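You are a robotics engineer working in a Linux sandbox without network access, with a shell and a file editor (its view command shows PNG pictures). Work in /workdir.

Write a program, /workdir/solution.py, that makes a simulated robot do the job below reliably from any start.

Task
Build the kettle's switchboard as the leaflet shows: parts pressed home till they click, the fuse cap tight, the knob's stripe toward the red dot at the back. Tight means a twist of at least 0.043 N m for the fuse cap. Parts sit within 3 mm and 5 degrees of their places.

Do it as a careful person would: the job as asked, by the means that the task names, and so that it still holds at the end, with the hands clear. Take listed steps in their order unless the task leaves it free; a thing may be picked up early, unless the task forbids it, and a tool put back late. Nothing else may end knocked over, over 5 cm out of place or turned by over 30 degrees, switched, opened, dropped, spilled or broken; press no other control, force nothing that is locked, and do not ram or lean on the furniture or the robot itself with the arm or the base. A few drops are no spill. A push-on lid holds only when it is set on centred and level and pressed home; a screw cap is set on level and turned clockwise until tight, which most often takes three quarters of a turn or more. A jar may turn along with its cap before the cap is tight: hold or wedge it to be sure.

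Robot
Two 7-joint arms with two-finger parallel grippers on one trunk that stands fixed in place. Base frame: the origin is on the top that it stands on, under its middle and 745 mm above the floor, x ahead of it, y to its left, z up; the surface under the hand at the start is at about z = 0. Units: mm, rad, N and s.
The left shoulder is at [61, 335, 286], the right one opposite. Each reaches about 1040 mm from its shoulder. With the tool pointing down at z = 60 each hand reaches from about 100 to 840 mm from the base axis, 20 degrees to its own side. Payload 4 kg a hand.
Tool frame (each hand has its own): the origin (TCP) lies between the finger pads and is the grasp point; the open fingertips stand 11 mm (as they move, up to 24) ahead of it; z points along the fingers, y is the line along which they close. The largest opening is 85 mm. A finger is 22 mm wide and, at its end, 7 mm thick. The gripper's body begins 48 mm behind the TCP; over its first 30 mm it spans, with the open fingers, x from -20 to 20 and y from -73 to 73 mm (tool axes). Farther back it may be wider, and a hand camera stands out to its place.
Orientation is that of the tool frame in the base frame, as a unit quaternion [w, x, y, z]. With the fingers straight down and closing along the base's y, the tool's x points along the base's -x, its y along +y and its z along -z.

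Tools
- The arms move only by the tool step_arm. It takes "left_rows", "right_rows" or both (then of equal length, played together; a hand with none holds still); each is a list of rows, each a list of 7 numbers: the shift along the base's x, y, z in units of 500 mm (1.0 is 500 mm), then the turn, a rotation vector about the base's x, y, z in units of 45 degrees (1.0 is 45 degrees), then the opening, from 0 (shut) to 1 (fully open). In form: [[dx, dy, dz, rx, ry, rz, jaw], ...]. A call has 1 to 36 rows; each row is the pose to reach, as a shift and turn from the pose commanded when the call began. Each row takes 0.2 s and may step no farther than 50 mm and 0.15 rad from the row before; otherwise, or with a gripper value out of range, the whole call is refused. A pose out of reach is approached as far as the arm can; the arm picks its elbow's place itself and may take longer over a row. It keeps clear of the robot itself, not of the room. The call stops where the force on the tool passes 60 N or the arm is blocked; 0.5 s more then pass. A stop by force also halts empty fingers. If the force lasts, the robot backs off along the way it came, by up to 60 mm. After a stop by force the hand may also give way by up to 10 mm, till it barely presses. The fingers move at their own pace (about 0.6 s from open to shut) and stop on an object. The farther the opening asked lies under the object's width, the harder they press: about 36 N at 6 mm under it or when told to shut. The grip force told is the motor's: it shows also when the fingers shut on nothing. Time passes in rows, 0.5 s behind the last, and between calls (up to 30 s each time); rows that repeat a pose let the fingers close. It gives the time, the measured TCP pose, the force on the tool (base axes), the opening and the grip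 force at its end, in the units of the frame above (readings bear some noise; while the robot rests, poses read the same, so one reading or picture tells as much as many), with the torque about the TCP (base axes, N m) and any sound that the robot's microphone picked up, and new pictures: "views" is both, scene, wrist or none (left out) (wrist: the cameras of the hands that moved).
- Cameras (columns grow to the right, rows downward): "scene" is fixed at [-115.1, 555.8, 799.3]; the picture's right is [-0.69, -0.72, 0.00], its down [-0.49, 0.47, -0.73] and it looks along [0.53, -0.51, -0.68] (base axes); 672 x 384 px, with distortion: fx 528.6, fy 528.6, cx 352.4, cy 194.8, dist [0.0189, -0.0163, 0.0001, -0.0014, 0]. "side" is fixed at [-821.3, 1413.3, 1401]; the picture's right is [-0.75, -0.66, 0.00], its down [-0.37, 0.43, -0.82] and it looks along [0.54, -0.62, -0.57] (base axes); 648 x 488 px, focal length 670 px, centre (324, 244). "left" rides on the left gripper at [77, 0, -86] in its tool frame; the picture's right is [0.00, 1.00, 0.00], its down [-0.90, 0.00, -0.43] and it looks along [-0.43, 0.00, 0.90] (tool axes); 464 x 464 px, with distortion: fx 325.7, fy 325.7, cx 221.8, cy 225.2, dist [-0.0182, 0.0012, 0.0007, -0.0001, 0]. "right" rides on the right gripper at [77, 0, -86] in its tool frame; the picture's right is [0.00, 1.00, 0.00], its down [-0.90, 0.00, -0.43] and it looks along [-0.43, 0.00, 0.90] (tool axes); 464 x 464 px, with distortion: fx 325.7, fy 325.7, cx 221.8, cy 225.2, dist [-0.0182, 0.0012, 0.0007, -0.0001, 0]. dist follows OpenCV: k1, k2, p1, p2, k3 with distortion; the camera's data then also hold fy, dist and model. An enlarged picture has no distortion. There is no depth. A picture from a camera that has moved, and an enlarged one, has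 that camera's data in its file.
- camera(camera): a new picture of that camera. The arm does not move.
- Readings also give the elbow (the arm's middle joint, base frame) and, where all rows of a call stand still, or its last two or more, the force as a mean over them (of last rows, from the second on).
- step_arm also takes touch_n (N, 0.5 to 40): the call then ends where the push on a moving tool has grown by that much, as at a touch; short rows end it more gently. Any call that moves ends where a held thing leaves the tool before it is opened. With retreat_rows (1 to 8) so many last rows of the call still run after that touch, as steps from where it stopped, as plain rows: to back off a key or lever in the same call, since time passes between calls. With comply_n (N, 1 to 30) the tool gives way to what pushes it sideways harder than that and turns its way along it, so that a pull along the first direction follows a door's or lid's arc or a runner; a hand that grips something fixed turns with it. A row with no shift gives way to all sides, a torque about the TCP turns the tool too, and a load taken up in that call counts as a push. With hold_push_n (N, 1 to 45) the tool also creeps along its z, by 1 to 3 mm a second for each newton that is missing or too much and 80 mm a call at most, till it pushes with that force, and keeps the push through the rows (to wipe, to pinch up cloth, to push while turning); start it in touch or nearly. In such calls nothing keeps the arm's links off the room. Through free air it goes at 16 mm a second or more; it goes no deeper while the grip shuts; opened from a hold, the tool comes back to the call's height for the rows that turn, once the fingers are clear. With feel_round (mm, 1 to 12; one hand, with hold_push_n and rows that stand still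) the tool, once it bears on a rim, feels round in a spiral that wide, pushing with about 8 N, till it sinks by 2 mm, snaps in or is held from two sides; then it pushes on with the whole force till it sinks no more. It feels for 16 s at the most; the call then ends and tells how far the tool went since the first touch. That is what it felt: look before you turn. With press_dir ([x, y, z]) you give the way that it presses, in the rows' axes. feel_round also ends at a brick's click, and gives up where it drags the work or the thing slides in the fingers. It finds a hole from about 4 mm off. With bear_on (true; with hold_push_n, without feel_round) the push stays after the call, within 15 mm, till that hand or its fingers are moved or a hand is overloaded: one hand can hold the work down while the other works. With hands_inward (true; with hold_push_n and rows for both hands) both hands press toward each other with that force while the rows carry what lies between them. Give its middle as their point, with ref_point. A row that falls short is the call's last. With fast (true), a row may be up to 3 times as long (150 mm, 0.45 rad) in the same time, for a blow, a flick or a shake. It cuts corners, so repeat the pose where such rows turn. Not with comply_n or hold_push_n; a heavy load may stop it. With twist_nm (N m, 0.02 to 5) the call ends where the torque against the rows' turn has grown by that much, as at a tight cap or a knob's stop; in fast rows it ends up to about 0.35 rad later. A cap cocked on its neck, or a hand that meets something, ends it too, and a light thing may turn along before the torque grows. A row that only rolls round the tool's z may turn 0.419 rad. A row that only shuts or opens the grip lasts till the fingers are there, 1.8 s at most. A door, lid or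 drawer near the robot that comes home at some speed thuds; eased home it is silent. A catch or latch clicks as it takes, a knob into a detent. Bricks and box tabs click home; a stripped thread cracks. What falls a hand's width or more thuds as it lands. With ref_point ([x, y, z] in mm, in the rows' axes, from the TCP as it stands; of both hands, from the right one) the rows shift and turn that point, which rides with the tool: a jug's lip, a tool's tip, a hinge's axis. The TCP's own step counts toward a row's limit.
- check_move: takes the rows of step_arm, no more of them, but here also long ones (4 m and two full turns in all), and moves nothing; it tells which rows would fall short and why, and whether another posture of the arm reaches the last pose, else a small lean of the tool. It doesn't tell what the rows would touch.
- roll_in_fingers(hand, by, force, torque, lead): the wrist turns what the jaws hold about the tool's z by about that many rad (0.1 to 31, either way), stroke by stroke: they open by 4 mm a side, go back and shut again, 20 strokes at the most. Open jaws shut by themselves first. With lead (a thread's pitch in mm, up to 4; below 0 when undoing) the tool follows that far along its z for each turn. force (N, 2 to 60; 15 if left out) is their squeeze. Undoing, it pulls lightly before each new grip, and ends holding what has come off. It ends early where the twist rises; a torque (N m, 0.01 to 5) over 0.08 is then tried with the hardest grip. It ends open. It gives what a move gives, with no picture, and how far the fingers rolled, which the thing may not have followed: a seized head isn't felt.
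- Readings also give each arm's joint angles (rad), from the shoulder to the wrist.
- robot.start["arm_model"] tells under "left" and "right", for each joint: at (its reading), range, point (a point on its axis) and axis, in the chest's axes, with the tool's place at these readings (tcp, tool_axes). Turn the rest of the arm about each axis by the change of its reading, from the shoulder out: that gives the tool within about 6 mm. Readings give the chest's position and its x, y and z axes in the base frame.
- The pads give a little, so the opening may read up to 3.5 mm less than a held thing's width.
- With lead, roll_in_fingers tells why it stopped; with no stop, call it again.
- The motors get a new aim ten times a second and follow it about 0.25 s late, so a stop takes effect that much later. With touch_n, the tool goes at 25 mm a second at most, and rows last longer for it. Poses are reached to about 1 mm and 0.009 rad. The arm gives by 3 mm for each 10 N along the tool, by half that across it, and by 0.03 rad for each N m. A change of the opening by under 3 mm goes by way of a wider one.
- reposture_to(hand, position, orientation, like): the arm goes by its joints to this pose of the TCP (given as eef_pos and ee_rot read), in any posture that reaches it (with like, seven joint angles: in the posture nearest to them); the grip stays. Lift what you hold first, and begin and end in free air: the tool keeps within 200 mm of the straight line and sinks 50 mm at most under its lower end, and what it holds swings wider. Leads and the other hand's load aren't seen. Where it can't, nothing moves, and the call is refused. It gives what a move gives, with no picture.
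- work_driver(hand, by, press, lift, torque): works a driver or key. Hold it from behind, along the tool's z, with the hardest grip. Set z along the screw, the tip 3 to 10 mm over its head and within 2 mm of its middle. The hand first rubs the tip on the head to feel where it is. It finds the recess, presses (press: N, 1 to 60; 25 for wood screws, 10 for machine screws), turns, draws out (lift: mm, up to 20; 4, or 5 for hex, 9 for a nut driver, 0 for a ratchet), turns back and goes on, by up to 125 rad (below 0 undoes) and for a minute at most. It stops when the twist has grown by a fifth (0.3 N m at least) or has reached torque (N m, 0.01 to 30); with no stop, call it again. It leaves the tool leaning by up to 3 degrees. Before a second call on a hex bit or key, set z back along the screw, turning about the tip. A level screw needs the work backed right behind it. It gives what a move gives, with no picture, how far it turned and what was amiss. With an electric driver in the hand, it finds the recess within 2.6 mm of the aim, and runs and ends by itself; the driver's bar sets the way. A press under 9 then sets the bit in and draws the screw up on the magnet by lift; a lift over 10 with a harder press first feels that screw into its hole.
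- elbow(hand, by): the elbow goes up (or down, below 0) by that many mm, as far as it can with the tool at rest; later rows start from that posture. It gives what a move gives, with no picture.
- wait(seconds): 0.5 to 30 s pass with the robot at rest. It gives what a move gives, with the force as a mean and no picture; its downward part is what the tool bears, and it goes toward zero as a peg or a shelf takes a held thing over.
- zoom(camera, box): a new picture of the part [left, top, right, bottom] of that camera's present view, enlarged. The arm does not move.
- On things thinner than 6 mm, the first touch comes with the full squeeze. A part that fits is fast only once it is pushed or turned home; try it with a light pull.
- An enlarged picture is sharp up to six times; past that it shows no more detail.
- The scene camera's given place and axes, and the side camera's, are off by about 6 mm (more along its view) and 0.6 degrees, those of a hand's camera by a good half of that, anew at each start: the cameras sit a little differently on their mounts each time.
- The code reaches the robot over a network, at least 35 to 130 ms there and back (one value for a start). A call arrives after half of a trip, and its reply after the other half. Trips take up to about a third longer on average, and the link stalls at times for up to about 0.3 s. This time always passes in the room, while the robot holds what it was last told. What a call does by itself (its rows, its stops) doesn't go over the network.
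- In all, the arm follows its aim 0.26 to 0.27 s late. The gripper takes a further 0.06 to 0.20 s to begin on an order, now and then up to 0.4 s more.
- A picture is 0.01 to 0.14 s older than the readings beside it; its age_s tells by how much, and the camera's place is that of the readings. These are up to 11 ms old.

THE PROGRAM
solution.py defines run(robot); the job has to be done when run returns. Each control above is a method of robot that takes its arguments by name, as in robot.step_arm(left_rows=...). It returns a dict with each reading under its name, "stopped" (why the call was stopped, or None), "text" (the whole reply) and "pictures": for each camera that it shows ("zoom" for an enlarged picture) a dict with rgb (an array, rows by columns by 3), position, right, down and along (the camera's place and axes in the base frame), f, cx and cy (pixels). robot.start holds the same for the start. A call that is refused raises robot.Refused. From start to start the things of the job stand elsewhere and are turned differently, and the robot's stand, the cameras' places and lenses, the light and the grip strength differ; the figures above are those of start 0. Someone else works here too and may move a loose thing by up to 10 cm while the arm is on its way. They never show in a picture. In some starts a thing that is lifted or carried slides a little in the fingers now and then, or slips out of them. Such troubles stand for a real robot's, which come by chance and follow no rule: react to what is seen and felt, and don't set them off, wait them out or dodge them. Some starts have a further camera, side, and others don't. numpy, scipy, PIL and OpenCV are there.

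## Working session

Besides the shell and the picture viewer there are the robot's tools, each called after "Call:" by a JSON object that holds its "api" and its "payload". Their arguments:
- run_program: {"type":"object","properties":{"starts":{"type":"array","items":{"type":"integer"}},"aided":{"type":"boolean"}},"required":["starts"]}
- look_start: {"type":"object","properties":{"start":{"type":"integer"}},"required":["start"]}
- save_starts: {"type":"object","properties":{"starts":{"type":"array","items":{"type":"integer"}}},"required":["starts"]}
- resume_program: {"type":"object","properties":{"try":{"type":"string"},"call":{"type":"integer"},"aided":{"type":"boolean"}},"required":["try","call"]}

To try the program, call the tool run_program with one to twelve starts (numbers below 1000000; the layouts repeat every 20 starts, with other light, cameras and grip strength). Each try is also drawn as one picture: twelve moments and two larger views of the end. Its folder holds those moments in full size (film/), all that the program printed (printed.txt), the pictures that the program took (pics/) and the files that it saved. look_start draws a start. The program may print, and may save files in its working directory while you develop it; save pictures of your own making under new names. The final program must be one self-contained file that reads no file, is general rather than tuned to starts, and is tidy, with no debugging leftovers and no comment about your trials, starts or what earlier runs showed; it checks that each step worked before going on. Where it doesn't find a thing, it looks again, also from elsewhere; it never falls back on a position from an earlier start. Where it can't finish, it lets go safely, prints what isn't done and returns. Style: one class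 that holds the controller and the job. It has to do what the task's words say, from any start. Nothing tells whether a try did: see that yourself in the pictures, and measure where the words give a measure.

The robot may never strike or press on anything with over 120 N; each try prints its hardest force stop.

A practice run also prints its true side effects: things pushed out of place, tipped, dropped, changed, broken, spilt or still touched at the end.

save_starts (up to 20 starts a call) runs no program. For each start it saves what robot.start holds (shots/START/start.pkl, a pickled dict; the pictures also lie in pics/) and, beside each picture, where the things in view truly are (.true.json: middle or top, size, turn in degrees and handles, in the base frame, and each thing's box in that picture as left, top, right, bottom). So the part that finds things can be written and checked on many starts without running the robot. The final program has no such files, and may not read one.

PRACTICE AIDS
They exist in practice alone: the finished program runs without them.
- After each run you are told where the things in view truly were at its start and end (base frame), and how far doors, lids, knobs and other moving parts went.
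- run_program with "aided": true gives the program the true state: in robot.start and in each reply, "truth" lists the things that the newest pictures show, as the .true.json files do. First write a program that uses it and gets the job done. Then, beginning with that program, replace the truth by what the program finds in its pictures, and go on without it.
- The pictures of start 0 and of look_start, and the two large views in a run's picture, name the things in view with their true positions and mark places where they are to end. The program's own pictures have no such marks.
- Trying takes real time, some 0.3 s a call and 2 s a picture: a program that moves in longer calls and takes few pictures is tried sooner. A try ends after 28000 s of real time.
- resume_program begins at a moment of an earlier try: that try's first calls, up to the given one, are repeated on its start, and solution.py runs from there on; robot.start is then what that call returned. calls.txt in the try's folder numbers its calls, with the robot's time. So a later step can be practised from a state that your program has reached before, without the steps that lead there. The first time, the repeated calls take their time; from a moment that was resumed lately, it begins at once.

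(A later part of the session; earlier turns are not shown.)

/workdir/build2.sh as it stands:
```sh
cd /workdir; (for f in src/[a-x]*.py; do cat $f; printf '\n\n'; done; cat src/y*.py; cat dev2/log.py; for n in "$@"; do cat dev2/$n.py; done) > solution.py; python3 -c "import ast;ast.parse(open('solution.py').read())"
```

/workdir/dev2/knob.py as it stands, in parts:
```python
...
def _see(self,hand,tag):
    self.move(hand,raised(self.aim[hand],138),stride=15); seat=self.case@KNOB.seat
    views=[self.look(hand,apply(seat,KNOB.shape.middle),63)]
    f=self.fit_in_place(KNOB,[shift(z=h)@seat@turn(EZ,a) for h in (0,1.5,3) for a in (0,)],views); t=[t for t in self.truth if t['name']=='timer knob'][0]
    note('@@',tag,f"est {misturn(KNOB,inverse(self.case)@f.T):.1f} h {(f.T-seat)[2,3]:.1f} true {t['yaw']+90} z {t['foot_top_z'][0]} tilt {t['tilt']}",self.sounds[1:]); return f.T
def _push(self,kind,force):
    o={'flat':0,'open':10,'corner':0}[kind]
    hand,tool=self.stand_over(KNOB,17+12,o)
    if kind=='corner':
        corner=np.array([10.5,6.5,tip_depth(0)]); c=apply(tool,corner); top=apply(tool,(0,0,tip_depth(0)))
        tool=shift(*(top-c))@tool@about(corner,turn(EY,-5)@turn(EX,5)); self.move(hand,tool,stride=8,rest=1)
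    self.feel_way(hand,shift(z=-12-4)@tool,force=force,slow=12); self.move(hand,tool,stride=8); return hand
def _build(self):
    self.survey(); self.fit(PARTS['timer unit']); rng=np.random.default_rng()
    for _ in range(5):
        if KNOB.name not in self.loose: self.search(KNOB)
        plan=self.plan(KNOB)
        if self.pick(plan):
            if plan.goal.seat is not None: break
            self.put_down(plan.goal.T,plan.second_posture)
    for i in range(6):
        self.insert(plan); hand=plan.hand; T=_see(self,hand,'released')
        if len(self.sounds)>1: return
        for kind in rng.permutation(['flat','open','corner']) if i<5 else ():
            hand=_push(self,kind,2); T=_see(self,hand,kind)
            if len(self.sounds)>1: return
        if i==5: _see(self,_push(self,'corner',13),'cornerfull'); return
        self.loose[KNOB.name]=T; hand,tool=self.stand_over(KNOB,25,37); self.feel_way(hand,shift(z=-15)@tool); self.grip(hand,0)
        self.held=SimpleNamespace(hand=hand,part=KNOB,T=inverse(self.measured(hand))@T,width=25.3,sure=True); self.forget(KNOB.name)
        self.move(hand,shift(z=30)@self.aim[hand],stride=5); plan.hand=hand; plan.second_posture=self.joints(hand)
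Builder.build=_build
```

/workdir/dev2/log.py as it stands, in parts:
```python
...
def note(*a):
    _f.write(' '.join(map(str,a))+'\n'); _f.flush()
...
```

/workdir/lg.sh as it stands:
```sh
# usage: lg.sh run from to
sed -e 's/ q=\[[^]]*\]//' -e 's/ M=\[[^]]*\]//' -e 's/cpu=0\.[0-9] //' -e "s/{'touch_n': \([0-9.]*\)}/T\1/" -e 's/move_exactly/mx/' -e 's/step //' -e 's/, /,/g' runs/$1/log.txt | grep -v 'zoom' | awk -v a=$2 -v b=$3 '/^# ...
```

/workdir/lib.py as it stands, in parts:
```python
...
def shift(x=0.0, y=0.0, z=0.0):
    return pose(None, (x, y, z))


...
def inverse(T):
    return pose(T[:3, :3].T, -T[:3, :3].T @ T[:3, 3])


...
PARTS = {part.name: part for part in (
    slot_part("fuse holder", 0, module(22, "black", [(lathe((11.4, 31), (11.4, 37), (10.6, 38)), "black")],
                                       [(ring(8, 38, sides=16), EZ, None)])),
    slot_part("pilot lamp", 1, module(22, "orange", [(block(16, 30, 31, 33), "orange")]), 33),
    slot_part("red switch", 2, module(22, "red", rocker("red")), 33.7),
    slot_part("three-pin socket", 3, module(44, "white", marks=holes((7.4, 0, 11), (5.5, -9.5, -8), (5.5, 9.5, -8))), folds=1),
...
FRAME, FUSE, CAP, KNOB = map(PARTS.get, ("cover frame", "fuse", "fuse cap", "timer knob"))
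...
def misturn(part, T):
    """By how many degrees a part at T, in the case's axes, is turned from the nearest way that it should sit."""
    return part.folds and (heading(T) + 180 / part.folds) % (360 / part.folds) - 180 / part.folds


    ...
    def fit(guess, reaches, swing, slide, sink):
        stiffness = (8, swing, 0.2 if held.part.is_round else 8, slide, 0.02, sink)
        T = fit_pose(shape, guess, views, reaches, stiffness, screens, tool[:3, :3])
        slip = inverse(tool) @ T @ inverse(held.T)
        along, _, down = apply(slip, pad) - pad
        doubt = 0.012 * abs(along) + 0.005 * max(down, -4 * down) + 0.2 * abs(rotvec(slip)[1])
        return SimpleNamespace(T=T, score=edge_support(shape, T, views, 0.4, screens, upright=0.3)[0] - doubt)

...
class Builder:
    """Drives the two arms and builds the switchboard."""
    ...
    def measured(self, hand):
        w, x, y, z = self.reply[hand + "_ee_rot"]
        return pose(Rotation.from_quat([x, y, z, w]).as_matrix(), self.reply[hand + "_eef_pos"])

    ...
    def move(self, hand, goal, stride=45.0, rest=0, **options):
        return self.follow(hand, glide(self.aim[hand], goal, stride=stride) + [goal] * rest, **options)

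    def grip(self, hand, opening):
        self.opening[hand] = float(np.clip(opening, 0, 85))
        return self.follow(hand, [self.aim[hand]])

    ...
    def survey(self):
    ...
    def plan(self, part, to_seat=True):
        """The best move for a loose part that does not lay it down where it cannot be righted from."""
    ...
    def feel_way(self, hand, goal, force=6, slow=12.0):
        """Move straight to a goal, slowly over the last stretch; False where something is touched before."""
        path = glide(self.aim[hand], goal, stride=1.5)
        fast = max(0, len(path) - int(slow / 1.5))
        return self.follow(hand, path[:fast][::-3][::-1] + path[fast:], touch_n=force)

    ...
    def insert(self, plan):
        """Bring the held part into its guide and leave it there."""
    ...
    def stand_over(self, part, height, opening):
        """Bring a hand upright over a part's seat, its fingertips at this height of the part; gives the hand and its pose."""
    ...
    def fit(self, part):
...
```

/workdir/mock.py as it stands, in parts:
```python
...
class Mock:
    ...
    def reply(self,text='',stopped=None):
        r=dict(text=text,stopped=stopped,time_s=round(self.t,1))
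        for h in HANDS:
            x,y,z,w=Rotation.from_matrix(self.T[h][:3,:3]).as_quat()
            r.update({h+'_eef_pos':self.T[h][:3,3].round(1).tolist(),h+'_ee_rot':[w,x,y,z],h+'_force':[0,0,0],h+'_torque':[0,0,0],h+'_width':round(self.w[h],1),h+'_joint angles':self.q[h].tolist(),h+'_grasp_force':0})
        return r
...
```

Call:
{"api": "run_program", "payload": {"starts": [42,46,15], "aided": true}}

```text
start 42: the program ran to its end; ended at 228 s after 147 calls; force stops 0; side effects: none; picture: runs/034_start42/film.png
truly, at the start (base frame, mm): fuse middle [435.0, 200.0, 27.0], turned -90.0 degrees; fuse holder middle [258.0, 219.0, 28.0], turned -5.0 degrees; pilot lamp middle [374.0, -367.0, 26.0], turned 36.0 degrees; red switch middle [335.0, -295.0, 26.0], turned -72.0 degrees; three-pin socket middle [642.0, 141.0, 16.0], turned -100.0 degrees; white switch middle [299.0, 141.0, 26.0], turned -179.0 degrees; two-pin socket middle [531.0, 74.0, 16.0], turned 51.0 degrees; timer unit middle [169.0, -316.0, 26.0], turned -122.0 degrees; cover frame middle [255.0, -110.0, 24.0], turned -90.0 degrees; fuse cap middle [377.0, 285.0, 10.0], turned -1.0 degrees; timer knob middle [319.0, -387.0, 18.0], turned -117.0 degrees; night light middle [333.0, -449.0, 34.0], turned 95.0 degrees; leaflet middle [606.0, -200.0, 133.0], turned -91.0 degrees; switchboard case middle [380.0, -110.0, 34.0], turned -90.0 degrees; green work board middle [340.0, -110.0, 14.0], turned -90.0 degrees
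truly, at the end (base frame, mm): fuse middle [435.0, 200.0, 27.0], turned -90.0 degrees; fuse holder middle [258.0, 219.0, 28.0], turned -5.0 degrees; pilot lamp middle [374.0, -367.0, 26.0], turned 36.0 degrees; red switch middle [335.0, -295.0, 26.0], turned -72.0 degrees; three-pin socket middle [642.0, 141.0, 16.0], turned -100.0 degrees; white switch middle [299.0, 141.0, 26.0], turned -179.0 degrees; two-pin socket middle [531.0, 74.0, 16.0], turned 51.0 degrees; timer unit middle [380.0, -200.0, 60.0], turned -90.0 degrees; cover frame middle [255.0, -110.0, 24.0], turned -90.0 degrees; fuse cap middle [377.0, 285.0, 10.0], turned -1.0 degrees; timer knob middle [380.0, -200.0, 79.0], turned -91.0 degrees; night light middle [333.0, -449.0, 34.0], turned 95.0 degrees; switchboard case middle [380.0, -110.0, 34.0], turned -90.0 degrees; green work board middle [340.0, -110.0, 14.0], turned -90.0 degrees; leaflet middle [606.0, -200.0, 133.0], turned -91.0 degrees

start 46: the program ran to its end; ended at 176 s after 123 calls; force stops 0; side effects: none; picture: runs/034_start46/film.png
truly, at the start (base frame, mm): fuse middle [385.0, 200.0, 27.0], turned -90.0 degrees; fuse holder middle [398.0, 127.0, 28.0], turned -151.0 degrees; pilot lamp middle [104.0, -30.0, 17.0], turned 4.0 degrees; red switch middle [321.0, -311.0, 26.0], turned 46.0 degrees; three-pin socket middle [379.0, 286.0, 16.0], turned -31.0 degrees; white switch middle [155.0, 49.0, 26.0], turned -158.0 degrees; two-pin socket middle [115.0, 189.0, 20.0], turned 21.0 degrees; timer unit middle [400.0, -327.0, 30.0], turned -73.0 degrees; cover frame middle [205.0, -110.0, 24.0], turned -90.0 degrees; fuse cap middle [229.0, 142.0, 20.0], turned -177.0 degrees; timer knob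 middle [343.0, -415.0, 18.0], turned 131.0 degrees; night light middle [287.0, -472.0, 34.0], turned -175.0 degrees; switchboard case middle [330.0, -110.0, 34.0], turned -90.0 degrees; green work board middle [290.0, -110.0, 14.0], turned -90.0 degrees; leaflet middle [564.0, -282.0, 133.0], turned -91.0 degrees
truly, at the end (base frame, mm): fuse middle [385.0, 200.0, 27.0], turned -90.0 degrees; fuse holder middle [398.0, 127.0, 28.0], turned -151.0 degrees; pilot lamp middle [104.0, -30.0, 17.0], turned 4.0 degrees; red switch middle [321.0, -311.0, 26.0], turned 46.0 degrees; three-pin socket middle [379.0, 286.0, 16.0], turned -31.0 degrees; white switch middle [155.0, 49.0, 26.0], turned -158.0 degrees; two-pin socket middle [115.0, 189.0, 20.0], turned 21.0 degrees; timer unit middle [330.0, -200.0, 60.0], turned -90.0 degrees; cover frame middle [205.0, -110.0, 24.0], turned -90.0 degrees; fuse cap middle [229.0, 142.0, 20.0], turned -177.0 degrees; timer knob middle [330.0, -200.0, 79.0], turned -90.0 degrees; night light middle [287.0, -472.0, 34.0], turned -175.0 degrees; switchboard case middle [330.0, -110.0, 34.0], turned -90.0 degrees; green work board middle [290.0, -110.0, 14.0], turned -90.0 degrees; leaflet middle [564.0, -282.0, 133.0], turned -91.0 degrees; steeping pan middle [245.0, 820.0, 25.0], turned -90.0 degrees

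start 15: the program ran to its end; ended at 200 s after 142 calls; force stops 0; side effects: none; picture: runs/034_start15/film.png
truly, at the start (base frame, mm): fuse middle [435.0, 300.0, 27.0], turned -90.0 degrees; fuse holder middle [145.0, 56.0, 11.0], turned -5.0 degrees; pilot lamp middle [58.0, -84.0, 17.0], turned -114.0 degrees; red switch middle [372.0, -248.0, 26.0], turned -54.0 degrees; three-pin socket middle [234.0, 331.0, 25.0], turned 109.0 degrees; white switch middle [227.0, 188.0, 26.0], turned -132.0 degrees; two-pin socket middle [191.0, 256.0, 25.0], turned 35.0 degrees; timer unit middle [365.0, -312.0, 30.0], turned 97.0 degrees; cover frame middle [255.0, -10.0, 24.0], turned -90.0 degrees; fuse cap middle [313.0, 306.0, 20.0], turned -172.0 degrees; timer knob middle [415.0, -392.0, 13.0], turned -79.0 degrees; night light middle [475.0, -228.0, 34.0], turned -30.0 degrees; switchboard case middle [380.0, -10.0, 34.0], turned -90.0 degrees; green work board middle [340.0, -10.0, 14.0], turned -90.0 degrees; leaflet middle [610.0, -110.0, 133.0], turned -90.0 degrees
truly, at the end (base frame, mm): fuse middle [435.0, 300.0, 27.0], turned -90.0 degrees; fuse holder middle [145.0, 56.0, 11.0], turned -5.0 degrees; red switch middle [372.0, -248.0, 26.0], turned -54.0 degrees; three-pin socket middle [234.0, 331.0, 25.0], turned 109.0 degrees; two-pin socket middle [191.0, 256.0, 25.0], turned 36.0 degrees; timer unit middle [380.0, -100.0, 60.0], turned -90.0 degrees; cover frame middle [255.0, -10.0, 24.0], turned -90.0 degrees; fuse cap middle [313.0, 306.0, 20.0], turned -172.0 degrees; timer knob middle [380.0, -100.0, 79.0], turned -89.0 degrees; night light middle [475.0, -228.0, 34.0], turned -30.0 degrees; switchboard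 case middle [380.0, -10.0, 34.0], turned -90.0 degrees; green work board middle [340.0, -10.0, 14.0], turned -90.0 degrees; leaflet middle [610.0, -110.0, 133.0], turned -90.0 degrees
```

```bash
cd /workdir && for r in runs/034_start*; do echo == $r; grep "^@@" $r/log.txt | sed -e 's/@@ //' -e 's/ \[\]//' -e 's/ tilt 0//' -e 's/\.0 z/ z/' -e 's/\.0$//' | paste -sd'|' | sed 's/|released/\nreleased/g' | cut -c1-200; done
```

```text
== runs/034_start15
released est 1.0 h 1.5 true 1 z 72|corner est 1.2 h 1.5 true 1 z 70.0 ['snap']
== runs/034_start42
released est -1.3 h 3.0 true -1 z 72|corner est -1.4 h 1.5 true -1 z 70.0 ['snap']
== runs/034_start46
released est 0.2 h 3.0 true 0 z 72|flat est 0.3 h 3.0 true 0 z 70.0 ['snap']
```

```bash
cd /workdir && python3 - <<'EOF'
s=open('dev2/knob.py').read()
a=s.index("        for kind in rng.permutation"); b=s.index("        self.loose[KNOB.name]=T; hand")
s=s[:a]+"""        if i==5:
            for f in (2,13,13,13) if self.case[0,3]>360 else (13,13,13): _see(self,_push(self,'flat',f),f'flat{f}')
            return
"""+s[b:]
s=s.replace("self.insert(plan); hand=plan.hand;","self.insert(plan); hand=plan.hand; note('@@ released-thought',round(misturn(KNOB,inverse(self.case)@self.loose[KNOB.name]),1));")
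open('dev2/knob.py','w').write(s)
EOF
sh build2.sh d2 knob
```

```text
(no output)
```

Call:
{"api": "run_program", "payload": {"starts": [42,46,15], "aided": true}}

```text
start 42: the program ran to its end; ended at 341 s after 239 calls; force stops 0; side effects: none; picture: runs/035_start42/film.png
truly, at the start (base frame, mm): fuse middle [435.0, 200.0, 27.0], turned -90.0 degrees; fuse holder middle [258.0, 219.0, 28.0], turned -5.0 degrees; pilot lamp middle [374.0, -367.0, 26.0], turned 36.0 degrees; red switch middle [335.0, -295.0, 26.0], turned -72.0 degrees; three-pin socket middle [642.0, 141.0, 16.0], turned -100.0 degrees; white switch middle [299.0, 141.0, 26.0], turned -179.0 degrees; two-pin socket middle [531.0, 74.0, 16.0], turned 51.0 degrees; timer unit middle [169.0, -316.0, 26.0], turned -122.0 degrees; cover frame middle [255.0, -110.0, 24.0], turned -90.0 degrees; fuse cap middle [377.0, 285.0, 10.0], turned -1.0 degrees; timer knob middle [319.0, -387.0, 18.0], turned -117.0 degrees; night light middle [333.0, -449.0, 34.0], turned 95.0 degrees; leaflet middle [606.0, -200.0, 133.0], turned -91.0 degrees; switchboard case middle [380.0, -110.0, 34.0], turned -90.0 degrees; green work board middle [340.0, -110.0, 14.0], turned -90.0 degrees
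truly, at the end (base frame, mm): fuse middle [435.0, 200.0, 27.0], turned -90.0 degrees; fuse holder middle [258.0, 219.0, 28.0], turned -5.0 degrees; pilot lamp middle [374.0, -367.0, 26.0], turned 36.0 degrees; red switch middle [335.0, -295.0, 26.0], turned -72.0 degrees; three-pin socket middle [642.0, 141.0, 16.0], turned -100.0 degrees; white switch middle [299.0, 141.0, 26.0], turned -179.0 degrees; two-pin socket middle [531.0, 74.0, 16.0], turned 51.0 degrees; timer unit middle [380.0, -200.0, 60.0], turned -90.0 degrees; cover frame middle [255.0, -110.0, 24.0], turned -90.0 degrees; fuse cap middle [377.0, 285.0, 10.0], turned -1.0 degrees; timer knob middle [380.0, -200.0, 79.0], turned -91.0 degrees; night light middle [333.0, -449.0, 34.0], turned 95.0 degrees; switchboard case middle [380.0, -110.0, 34.0], turned -90.0 degrees; green work board middle [340.0, -110.0, 14.0], turned -90.0 degrees; leaflet middle [606.0, -200.0, 133.0], turned -91.0 degrees

start 46: the program ran to its end; ended at 267 s after 217 calls; force stops 0; side effects: none; picture: runs/035_start46/film.png
truly, at the start (base frame, mm): fuse middle [385.0, 200.0, 27.0], turned -90.0 degrees; fuse holder middle [398.0, 127.0, 28.0], turned -151.0 degrees; pilot lamp middle [104.0, -30.0, 17.0], turned 4.0 degrees; red switch middle [321.0, -311.0, 26.0], turned 46.0 degrees; three-pin socket middle [379.0, 286.0, 16.0], turned -31.0 degrees; white switch middle [155.0, 49.0, 26.0], turned -158.0 degrees; two-pin socket middle [115.0, 189.0, 20.0], turned 21.0 degrees; timer unit middle [400.0, -327.0, 30.0], turned -73.0 degrees; cover frame middle [205.0, -110.0, 24.0], turned -90.0 degrees; fuse cap middle [229.0, 142.0, 20.0], turned -177.0 degrees; timer knob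 middle [343.0, -415.0, 18.0], turned 131.0 degrees; night light middle [287.0, -472.0, 34.0], turned -175.0 degrees; switchboard case middle [330.0, -110.0, 34.0], turned -90.0 degrees; green work board middle [290.0, -110.0, 14.0], turned -90.0 degrees; leaflet middle [564.0, -282.0, 133.0], turned -91.0 degrees
truly, at the end (base frame, mm): fuse middle [385.0, 200.0, 27.0], turned -90.0 degrees; fuse holder middle [398.0, 127.0, 28.0], turned -151.0 degrees; pilot lamp middle [104.0, -30.0, 17.0], turned 4.0 degrees; red switch middle [321.0, -311.0, 26.0], turned 46.0 degrees; three-pin socket middle [379.0, 286.0, 16.0], turned -31.0 degrees; white switch middle [155.0, 49.0, 26.0], turned -158.0 degrees; two-pin socket middle [115.0, 189.0, 20.0], turned 21.0 degrees; timer unit middle [330.0, -200.0, 60.0], turned -90.0 degrees; cover frame middle [205.0, -110.0, 24.0], turned -90.0 degrees; fuse cap middle [229.0, 142.0, 20.0], turned -177.0 degrees; timer knob middle [330.0, -200.0, 79.0], turned -90.0 degrees; night light middle [287.0, -472.0, 34.0], turned -175.0 degrees; switchboard case middle [330.0, -110.0, 34.0], turned -90.0 degrees; green work board middle [290.0, -110.0, 14.0], turned -90.0 degrees; leaflet middle [564.0, -282.0, 133.0], turned -91.0 degrees; steeping pan middle [245.0, 820.0, 25.0], turned -90.0 degrees

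start 15: the program ran to its end; ended at 293 s after 233 calls; force stops 0; side effects: none; picture: runs/035_start15/film.png
truly, at the start (base frame, mm): fuse middle [435.0, 300.0, 27.0], turned -90.0 degrees; fuse holder middle [145.0, 56.0, 11.0], turned -5.0 degrees; pilot lamp middle [58.0, -84.0, 17.0], turned -114.0 degrees; red switch middle [372.0, -248.0, 26.0], turned -54.0 degrees; three-pin socket middle [234.0, 331.0, 25.0], turned 109.0 degrees; white switch middle [227.0, 188.0, 26.0], turned -132.0 degrees; two-pin socket middle [191.0, 256.0, 25.0], turned 35.0 degrees; timer unit middle [365.0, -312.0, 30.0], turned 97.0 degrees; cover frame middle [255.0, -10.0, 24.0], turned -90.0 degrees; fuse cap middle [313.0, 306.0, 20.0], turned -172.0 degrees; timer knob middle [415.0, -392.0, 13.0], turned -79.0 degrees; night light middle [475.0, -228.0, 34.0], turned -30.0 degrees; switchboard case middle [380.0, -10.0, 34.0], turned -90.0 degrees; green work board middle [340.0, -10.0, 14.0], turned -90.0 degrees; leaflet middle [610.0, -110.0, 133.0], turned -90.0 degrees
truly, at the end (base frame, mm): fuse middle [435.0, 300.0, 27.0], turned -90.0 degrees; fuse holder middle [145.0, 56.0, 11.0], turned -5.0 degrees; red switch middle [372.0, -248.0, 26.0], turned -54.0 degrees; three-pin socket middle [234.0, 331.0, 25.0], turned 109.0 degrees; two-pin socket middle [191.0, 256.0, 25.0], turned 36.0 degrees; timer unit middle [380.0, -100.0, 60.0], turned -90.0 degrees; cover frame middle [255.0, -10.0, 24.0], turned -90.0 degrees; fuse cap middle [313.0, 306.0, 20.0], turned -172.0 degrees; timer knob middle [380.0, -100.0, 79.0], turned -91.0 degrees; night light middle [475.0, -228.0, 34.0], turned -30.0 degrees; switchboard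 case middle [380.0, -10.0, 34.0], turned -90.0 degrees; green work board middle [340.0, -10.0, 14.0], turned -90.0 degrees; leaflet middle [610.0, -110.0, 133.0], turned -90.0 degrees
```

```bash
cd /workdir && for r in runs/035_start*; do echo == $r; grep "^@@" $r/log.txt | sed -e 's/@@ //' -e 's/ \[\]//' -e 's/ tilt 0//' -e 's/\.0 z/ z/' -e 's/ h [-0-9.]*//' -e 's/released est/est/' -e 's/released-thought/T/' | paste -sd'|' | cut -c1-520; done
```

```text
== runs/035_start15
T 0.2|est 1.6 true 2 z 72.0|T -0.2|est -2.4 true -2 z 72.0|T 0.1|est -0.9 true -1 z 72.0|T -0.0|est 0.3 true 0 z 72.0|T 0.1|est 0.1 true 0 z 72.0|T -0.1|est -1.2 true -1 z 72.0|flat2 est -1.0 true -1 z 70.0 ['snap']|flat13 est -1.2 true -1 z 70.0 ['snap']|flat13 est -1.1 true -1 z 70.0 ['snap']|flat13 est -1.3 true -1 z 70.0 ['snap']
== runs/035_start42
T 0.0|est -1.3 true -2 z 72.0|T -0.3|est -1.8 true -2 z 72.0|T -0.1|est -1.1 true -1 z 72.0|T -0.3|est -1.7 true -2 z 72.0|T 0.1|est -0.4 true -1 z 72.0|T 0.0|est -1.0 true -1 z 72.0|flat2 est -1.1 true -1 z 70.0 ['snap']|flat13 est -1.1 true -1 z 70.0 ['snap']|flat13 est -1.1 true -1 z 70.0 ['snap']|flat13 est -1.1 true -1 z 70.0 ['snap']
== runs/035_start46
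T 0.0|est 0.3 true 0 z 72.0|T 0.3|est 0.1 true 0 z 72.0|T 0.0|est 0.6 true 1 z 72.0|T 0.1|est 0.7 true 1 z 72.0|T 0.2|est 0.4 true 0 z 72.0|T -0.1|est -0.0 true 0 z 72.0|flat13 est 0.1 true 0 z 70.0 ['snap']|flat13 est 0.3 true 0 z 70.0 ['snap']|flat13 est 0.7 true 0 z 70.0 ['snap']
```

```bash
cd /workdir && sh lg.sh 033_start15 203 240 150 | sed -e 's/stopped in row.*/STOP/' -e 's/ t=[0-9.]*//' -e 's/ e=.*//' | grep "press \|reseat  \|heard\|PRINT\|PULL\|fit_in" | grep -v stand_over | head -20; grep -h "heard: snap" runs/029_start19/log.txt | sed -e 's/ M=\[[^]]*\]//' -e 's/ q=\[[^]]*\]//' -e 's/cpu=[0-9.]* //' -e 's/ e=\[.*//' -e 's/, /,/g' -e 's/| stopped in row.*/STOP/' | cut -c1-140 | head -4
```

```text
#203 left 1 grip<reseat  p=[379.7,-99.9,100.3] F=[2.1,0.3,-0.6] w=25.0 heard: pop
#206 left 1 grip<reseat  p=[380.0,-99.8,104.9] F=[0.6,0.2,0.6] w=34.6 
#209 left 8 feel_way<press T13.0 p=[380.6,-100.8,111.2] F=[-0.2,-0.1,5.0] w=0.2 
#214 left 1 grip<reseat  p=[380.6,-100.1,99.2] F=[0.0,-0.9,-1.3] w=25.4 
#215 left 1 reseat<press {'twist_nm': 0.15} p=[380.6,-100.1,99.2] F=[0.5,-0.5,1.3] w=25.4 
#216 left 3 reseat<press  p=[380.4,-99.8,104.3] F=[0.0,0.7,-1.0] w=25.4 
#217 left 1 grip<reseat  p=[380.3,-99.6,104.9] F=[-0.4,-0.2,0.1] w=36.1 
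#220 left 9 feel_way<press T16.25 p=[380.3,-100.0,111.0] F=[-0.1,1.0,6.1] w=0.1 
#225 left 1 grip<reseat  p=[380.2,-100.4,101.5] F=[0.1,-0.1,0.4] w=25.4 
#226 left 1 reseat<press {'twist_nm': 0.15} p=[380.2,-100.4,101.5] F=[-1.0,-0.5,0.5] w=25.4 
#227 left 3 reseat<press  p=[380.2,-100.4,104.7] F=[-0.4,0.0,-0.8] w=25.4 
#228 left 1 grip<reseat  p=[380.4,-100.3,105.1] F=[0.2,0.0,-0.1] w=34.6 
#231 left 9 feel_way<press T19.5 p=[380.8,-100.8,111.2] F=[-1.8,3.0,11.0] w=0.3 
PRINT The timer knob sits at its depth,but its catch was not heard to take.
>> fit_in_place timer knob sup 0.78 col 0.91 [0.1,-0.2,0.0] tilt 0.0 yaw -0.7
>> PULL []
#127 t=206.7 step right 14 _dropping<feel_way {'touch_n': 25.0} p=[329.5,40.4,94.1] F=[-0.7,-3.3,15.6] w=22.1 heard: snap
#177 t=301.7 step left 14 _dropping<feel_way {'touch_n': 25.0} p=[330.0,18.0,95.5] F=[-1.3,3.2,17.9] w=22.1 heard: snap
#200 t=333.8 step left 14 _dropping<feel_way {'touch_n': 25.0} p=[329.2,-4.1,96.5] F=[-2.4,2.7,15.2] w=22.3 heard: snap
#224 t=374.6 step left 14 _dropping<feel_way {'touch_n': 25.0} p=[330.7,-39.6,94.2] F=[-1.6,3.2,15.9] w=22.7 heard: snap
```

```bash
cd /workdir && cat > dev2/relatch.py <<'EOF'

LIMIT=5000
def _build(self):
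    self.survey(); T_=PARTS['timer unit']; self.fit(T_)
    def press(f):
        n=len(self.sounds); hand,tool=self.stand_over(T_,31+16,22); self.feel_way(hand,shift(z=-16-f/3.3)@tool,force=f,slow=14)
        F=self.reply[hand+'_force']; z=self.measured(hand)[2,3]-tool[2,3]+16; self.move(hand,tool,stride=8); return self.sounds[n:],round(F[2]),round(z,1)
    def pull(h):
        n=len(self.sounds); hand,tool=self.stand_over(T_,46,52); self.feel_way(hand,shift(z=-23)@tool); self.grip(hand,34); a=self.sounds[n:]
        self.move(hand,shift(z=h)@self.aim[hand],stride=1); self.grip(hand,52); return a,self.sounds[n+len(a):]
    for h in (1.5,3,4,6,8,11,3,6):
        note('@@ pull',h,pull(h),'press',[press(f) for f in (12,25,35)])
Builder.build=_build
EOF
sh build2.sh d2 relatch
```

```text
(no output)
```

Call:
{"api": "run_program", "payload": {"starts": [46], "aided": true}}

```text
start 46: the program ran to its end; ended at 363 s after 244 calls; force stops 0; side effects: none; picture: runs/036_start46/film.png
truly, at the start (base frame, mm): fuse middle [385.0, 200.0, 27.0], turned -90.0 degrees; fuse holder middle [398.0, 127.0, 28.0], turned -151.0 degrees; pilot lamp middle [104.0, -30.0, 17.0], turned 4.0 degrees; red switch middle [321.0, -311.0, 26.0], turned 46.0 degrees; three-pin socket middle [379.0, 286.0, 16.0], turned -31.0 degrees; white switch middle [155.0, 49.0, 26.0], turned -158.0 degrees; two-pin socket middle [115.0, 189.0, 20.0], turned 21.0 degrees; timer unit middle [400.0, -327.0, 30.0], turned -73.0 degrees; cover frame middle [205.0, -110.0, 24.0], turned -90.0 degrees; fuse cap middle [229.0, 142.0, 20.0], turned -177.0 degrees; timer knob middle [343.0, -415.0, 18.0], turned 131.0 degrees; night light middle [287.0, -472.0, 34.0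], turned -175.0 degrees; switchboard case middle [330.0, -110.0, 34.0], turned -90.0 degrees; green work board middle [290.0, -110.0, 14.0], turned -90.0 degrees; leaflet middle [564.0, -282.0, 133.0], turned -91.0 degrees
truly, at the end (base frame, mm): fuse middle [385.0, 200.0, 27.0], turned -90.0 degrees; fuse holder middle [398.0, 127.0, 28.0], turned -151.0 degrees; pilot lamp middle [104.0, -30.0, 17.0], turned 4.0 degrees; red switch middle [321.0, -311.0, 26.0], turned 46.0 degrees; three-pin socket middle [379.0, 286.0, 16.0], turned -31.0 degrees; white switch middle [155.0, 49.0, 26.0], turned -158.0 degrees; two-pin socket middle [115.0, 189.0, 20.0], turned 22.0 degrees; timer unit middle [331.0, -200.0, 60.0], turned -90.0 degrees; cover frame middle [205.0, -110.0, 24.0], turned -90.0 degrees; fuse cap middle [229.0, 142.0, 20.0], turned -177.0 degrees; timer knob middle [343.0, -415.0, 18.0], turned 131.0 degrees; night light middle [287.0, -472.0, 34.0], turned -175.0 degrees; switchboard case middle [330.0, -110.0, 34.0], turned -90.0 degrees; green work board middle [290.0, -110.0, 14.0], turned -90.0 degrees; leaflet middle [564.0, -282.0, 133.0], turned -91.0 degrees; steeping pan middle [245.0, 820.0, 25.0], turned -90.0 degrees
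```

```bash
cd /workdir && grep "^@@" runs/036_start46/log.txt | sed 's/np.float64//g'
```

```text
@@ pull 1.5 ([], []) press [([], 1, (0.2)), ([], 19, (-0.1)), ([], 31, (-0.1))]
@@ pull 3 ([], ['pop']) press [(['snap'], 8, (0.2)), ([], 23, (-0.2)), ([], 32, (-0.2))]
@@ pull 4 ([], ['pop']) press [(['snap'], 9, (-0.0)), ([], 20, (-0.1)), ([], 28, (-0.1))]
@@ pull 6 ([], ['pop']) press [(['snap'], 10, (0.2)), ([], 20, (0.1)), ([], 31, (-0.2))]
@@ pull 8 ([], ['pop']) press [(['snap'], 1, (0.1)), ([], 20, (-0.0)), ([], 28, (-0.2))]
@@ pull 11 (['pop'], []) press [(['snap'], 9, (-0.0)), ([], 18, (-0.0)), ([], 28, (-0.2))]
@@ pull 3 (['pop'], []) press [(['snap'], 8, (-0.0)), ([], 22, (-0.0)), ([], 31, (0.2))]
@@ pull 6 ([], ['pop']) press [(['snap'], 1, (-0.0)), ([], 22, (-0.0)), ([], 28, (-0.3))]
```

```bash
cd /workdir && cat > dev2/relatch.py <<'EOF'

LIMIT=5000
def _build(self):
    self.survey(); T_=PARTS['timer unit']; self.fit(T_); self.fit(KNOB); note('@@',self.sounds)
    def press(f,part,top,o):
        n=len(self.sounds); hand,tool=self.stand_over(part,top+22,o); self.feel_way(hand,shift(z=-22-f/3.3-2)@tool,force=f,slow=14)
        F=self.reply[hand+'_force']; z=self.measured(hand)[2,3]-tool[2,3]+22; self.move(hand,tool,stride=8); return part.name[6],f,self.sounds[n:],round(F[2]),round(z,1)
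    def pull(h):
        n=len(self.sounds); hand,tool=self.stand_over(KNOB,21,37); self.feel_way(hand,shift(z=-13)@tool); self.grip(hand,21); a=self.sounds[n:]
        self.move(hand,shift(z=h)@self.aim[hand],stride=1); self.grip(hand,37); return a,self.sounds[n+len(a):]
    for h in (4,4,6,8,4):
        note('@@ pull',h,pull(h),'press',[press(13,KNOB,17,0),press(25,KNOB,17,0),press(25,T_,31,31)])
Builder.build=_build
EOF
sh build2.sh d2 relatch
```

```text
(no output)
```

Call:
{"api": "run_program", "payload": {"starts": [46], "aided": true}}

```text
start 46: the program ran to its end; ended at 342 s after 224 calls; force stops 0; side effects: none; picture: runs/037_start46/film.png
truly, at the start (base frame, mm): fuse middle [385.0, 200.0, 27.0], turned -90.0 degrees; fuse holder middle [398.0, 127.0, 28.0], turned -151.0 degrees; pilot lamp middle [104.0, -30.0, 17.0], turned 4.0 degrees; red switch middle [321.0, -311.0, 26.0], turned 46.0 degrees; three-pin socket middle [379.0, 286.0, 16.0], turned -31.0 degrees; white switch middle [155.0, 49.0, 26.0], turned -158.0 degrees; two-pin socket middle [115.0, 189.0, 20.0], turned 21.0 degrees; timer unit middle [400.0, -327.0, 30.0], turned -73.0 degrees; cover frame middle [205.0, -110.0, 24.0], turned -90.0 degrees; fuse cap middle [229.0, 142.0, 20.0], turned -177.0 degrees; timer knob middle [343.0, -415.0, 18.0], turned 131.0 degrees; night light middle [287.0, -472.0, 34.0], turned -175.0 degrees; switchboard case middle [330.0, -110.0, 34.0], turned -90.0 degrees; green work board middle [290.0, -110.0, 14.0], turned -90.0 degrees; leaflet middle [564.0, -282.0, 133.0], turned -91.0 degrees
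truly, at the end (base frame, mm): fuse middle [385.0, 200.0, 27.0], turned -90.0 degrees; fuse holder middle [398.0, 127.0, 28.0], turned -151.0 degrees; pilot lamp middle [104.0, -30.0, 17.0], turned 4.0 degrees; red switch middle [321.0, -311.0, 26.0], turned 46.0 degrees; three-pin socket middle [379.0, 286.0, 16.0], turned -31.0 degrees; white switch middle [155.0, 49.0, 26.0], turned -158.0 degrees; two-pin socket middle [115.0, 189.0, 20.0], turned 21.0 degrees; timer unit middle [330.0, -200.0, 60.0], turned -90.0 degrees; cover frame middle [205.0, -110.0, 24.0], turned -90.0 degrees; fuse cap middle [229.0, 142.0, 20.0], turned -177.0 degrees; timer knob middle [330.0, -200.0, 79.0], turned -91.0 degrees; night light middle [287.0, -472.0, 34.0], turned -175.0 degrees; switchboard case middle [330.0, -110.0, 34.0], turned -90.0 degrees; green work board middle [290.0, -110.0, 14.0], turned -90.0 degrees; leaflet middle [564.0, -282.0, 133.0], turned -91.0 degrees; steeping pan middle [245.0, 820.0, 25.0], turned -90.0 degrees
```

```bash
cd /workdir && grep "^@@" runs/037_start46/log.txt | sed 's/np.float64//g'
```

```text
@@ ['snap', 'snap']
@@ pull 4 (['pop'], []) press [('k', 13, [], 0, (-0.2)), ('k', 25, [], 2, (-0.4)), ('u', 25, ['snap'], 1, (0.1))]
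@@ pull 4 (['pop'], []) press [('k', 13, [], 2, (-0.3)), ('k', 25, [], 1, (-0.2)), ('u', 25, ['snap'], 2, (0.2))]
@@ pull 6 (['pop'], []) press [('k', 13, [], 1, (-0.0)), ('k', 25, [], 2, (-0.3)), ('u', 25, ['snap'], 2, (0.1))]
@@ pull 8 (['pop'], []) press [('k', 13, [], 0, (-0.2)), ('k', 25, [], 2, (-0.2)), ('u', 25, ['snap'], 2, (0.1))]
@@ pull 4 ([], ['pop']) press [('k', 13, ['snap'], 2, (-0.1)), ('k', 25, ['pop'], 1, (-0.3)), ('u', 25, ['snap'], 2, (0.1))]
```

```bash
cd /workdir && sh final.sh && wc -l solution.py src/*.py && diff -r src keep/src_032 && echo same; cat final.sh; cat build2.sh
```

```text
  2184 solution.py
   200 src/a_geom.py
   113 src/b_things.py
   190 src/c1_pictures.py
   425 src/c2_find.py
   242 src/d_arm.py
    87 src/e_grasps.py
   264 src/y1_control.py
   204 src/y2_search.py
   109 src/y3_plan.py
   338 src/y4_job.py
  4356 total
same
cd /workdir; (for f in src/[a-x]*.py; do cat $f; printf '\n\n'; done; cat src/y*.py) > solution.py; python3 -c "import ast;ast.parse(open('solution.py').read())"
cd /workdir; (for f in src/[a-x]*.py; do cat $f; printf '\n\n'; done; cat src/y*.py; cat dev2/log.py; for n in "$@"; do cat dev2/$n.py; done) > solution.py; python3 -c "import ast;ast.parse(open('solution.py').read())"
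```

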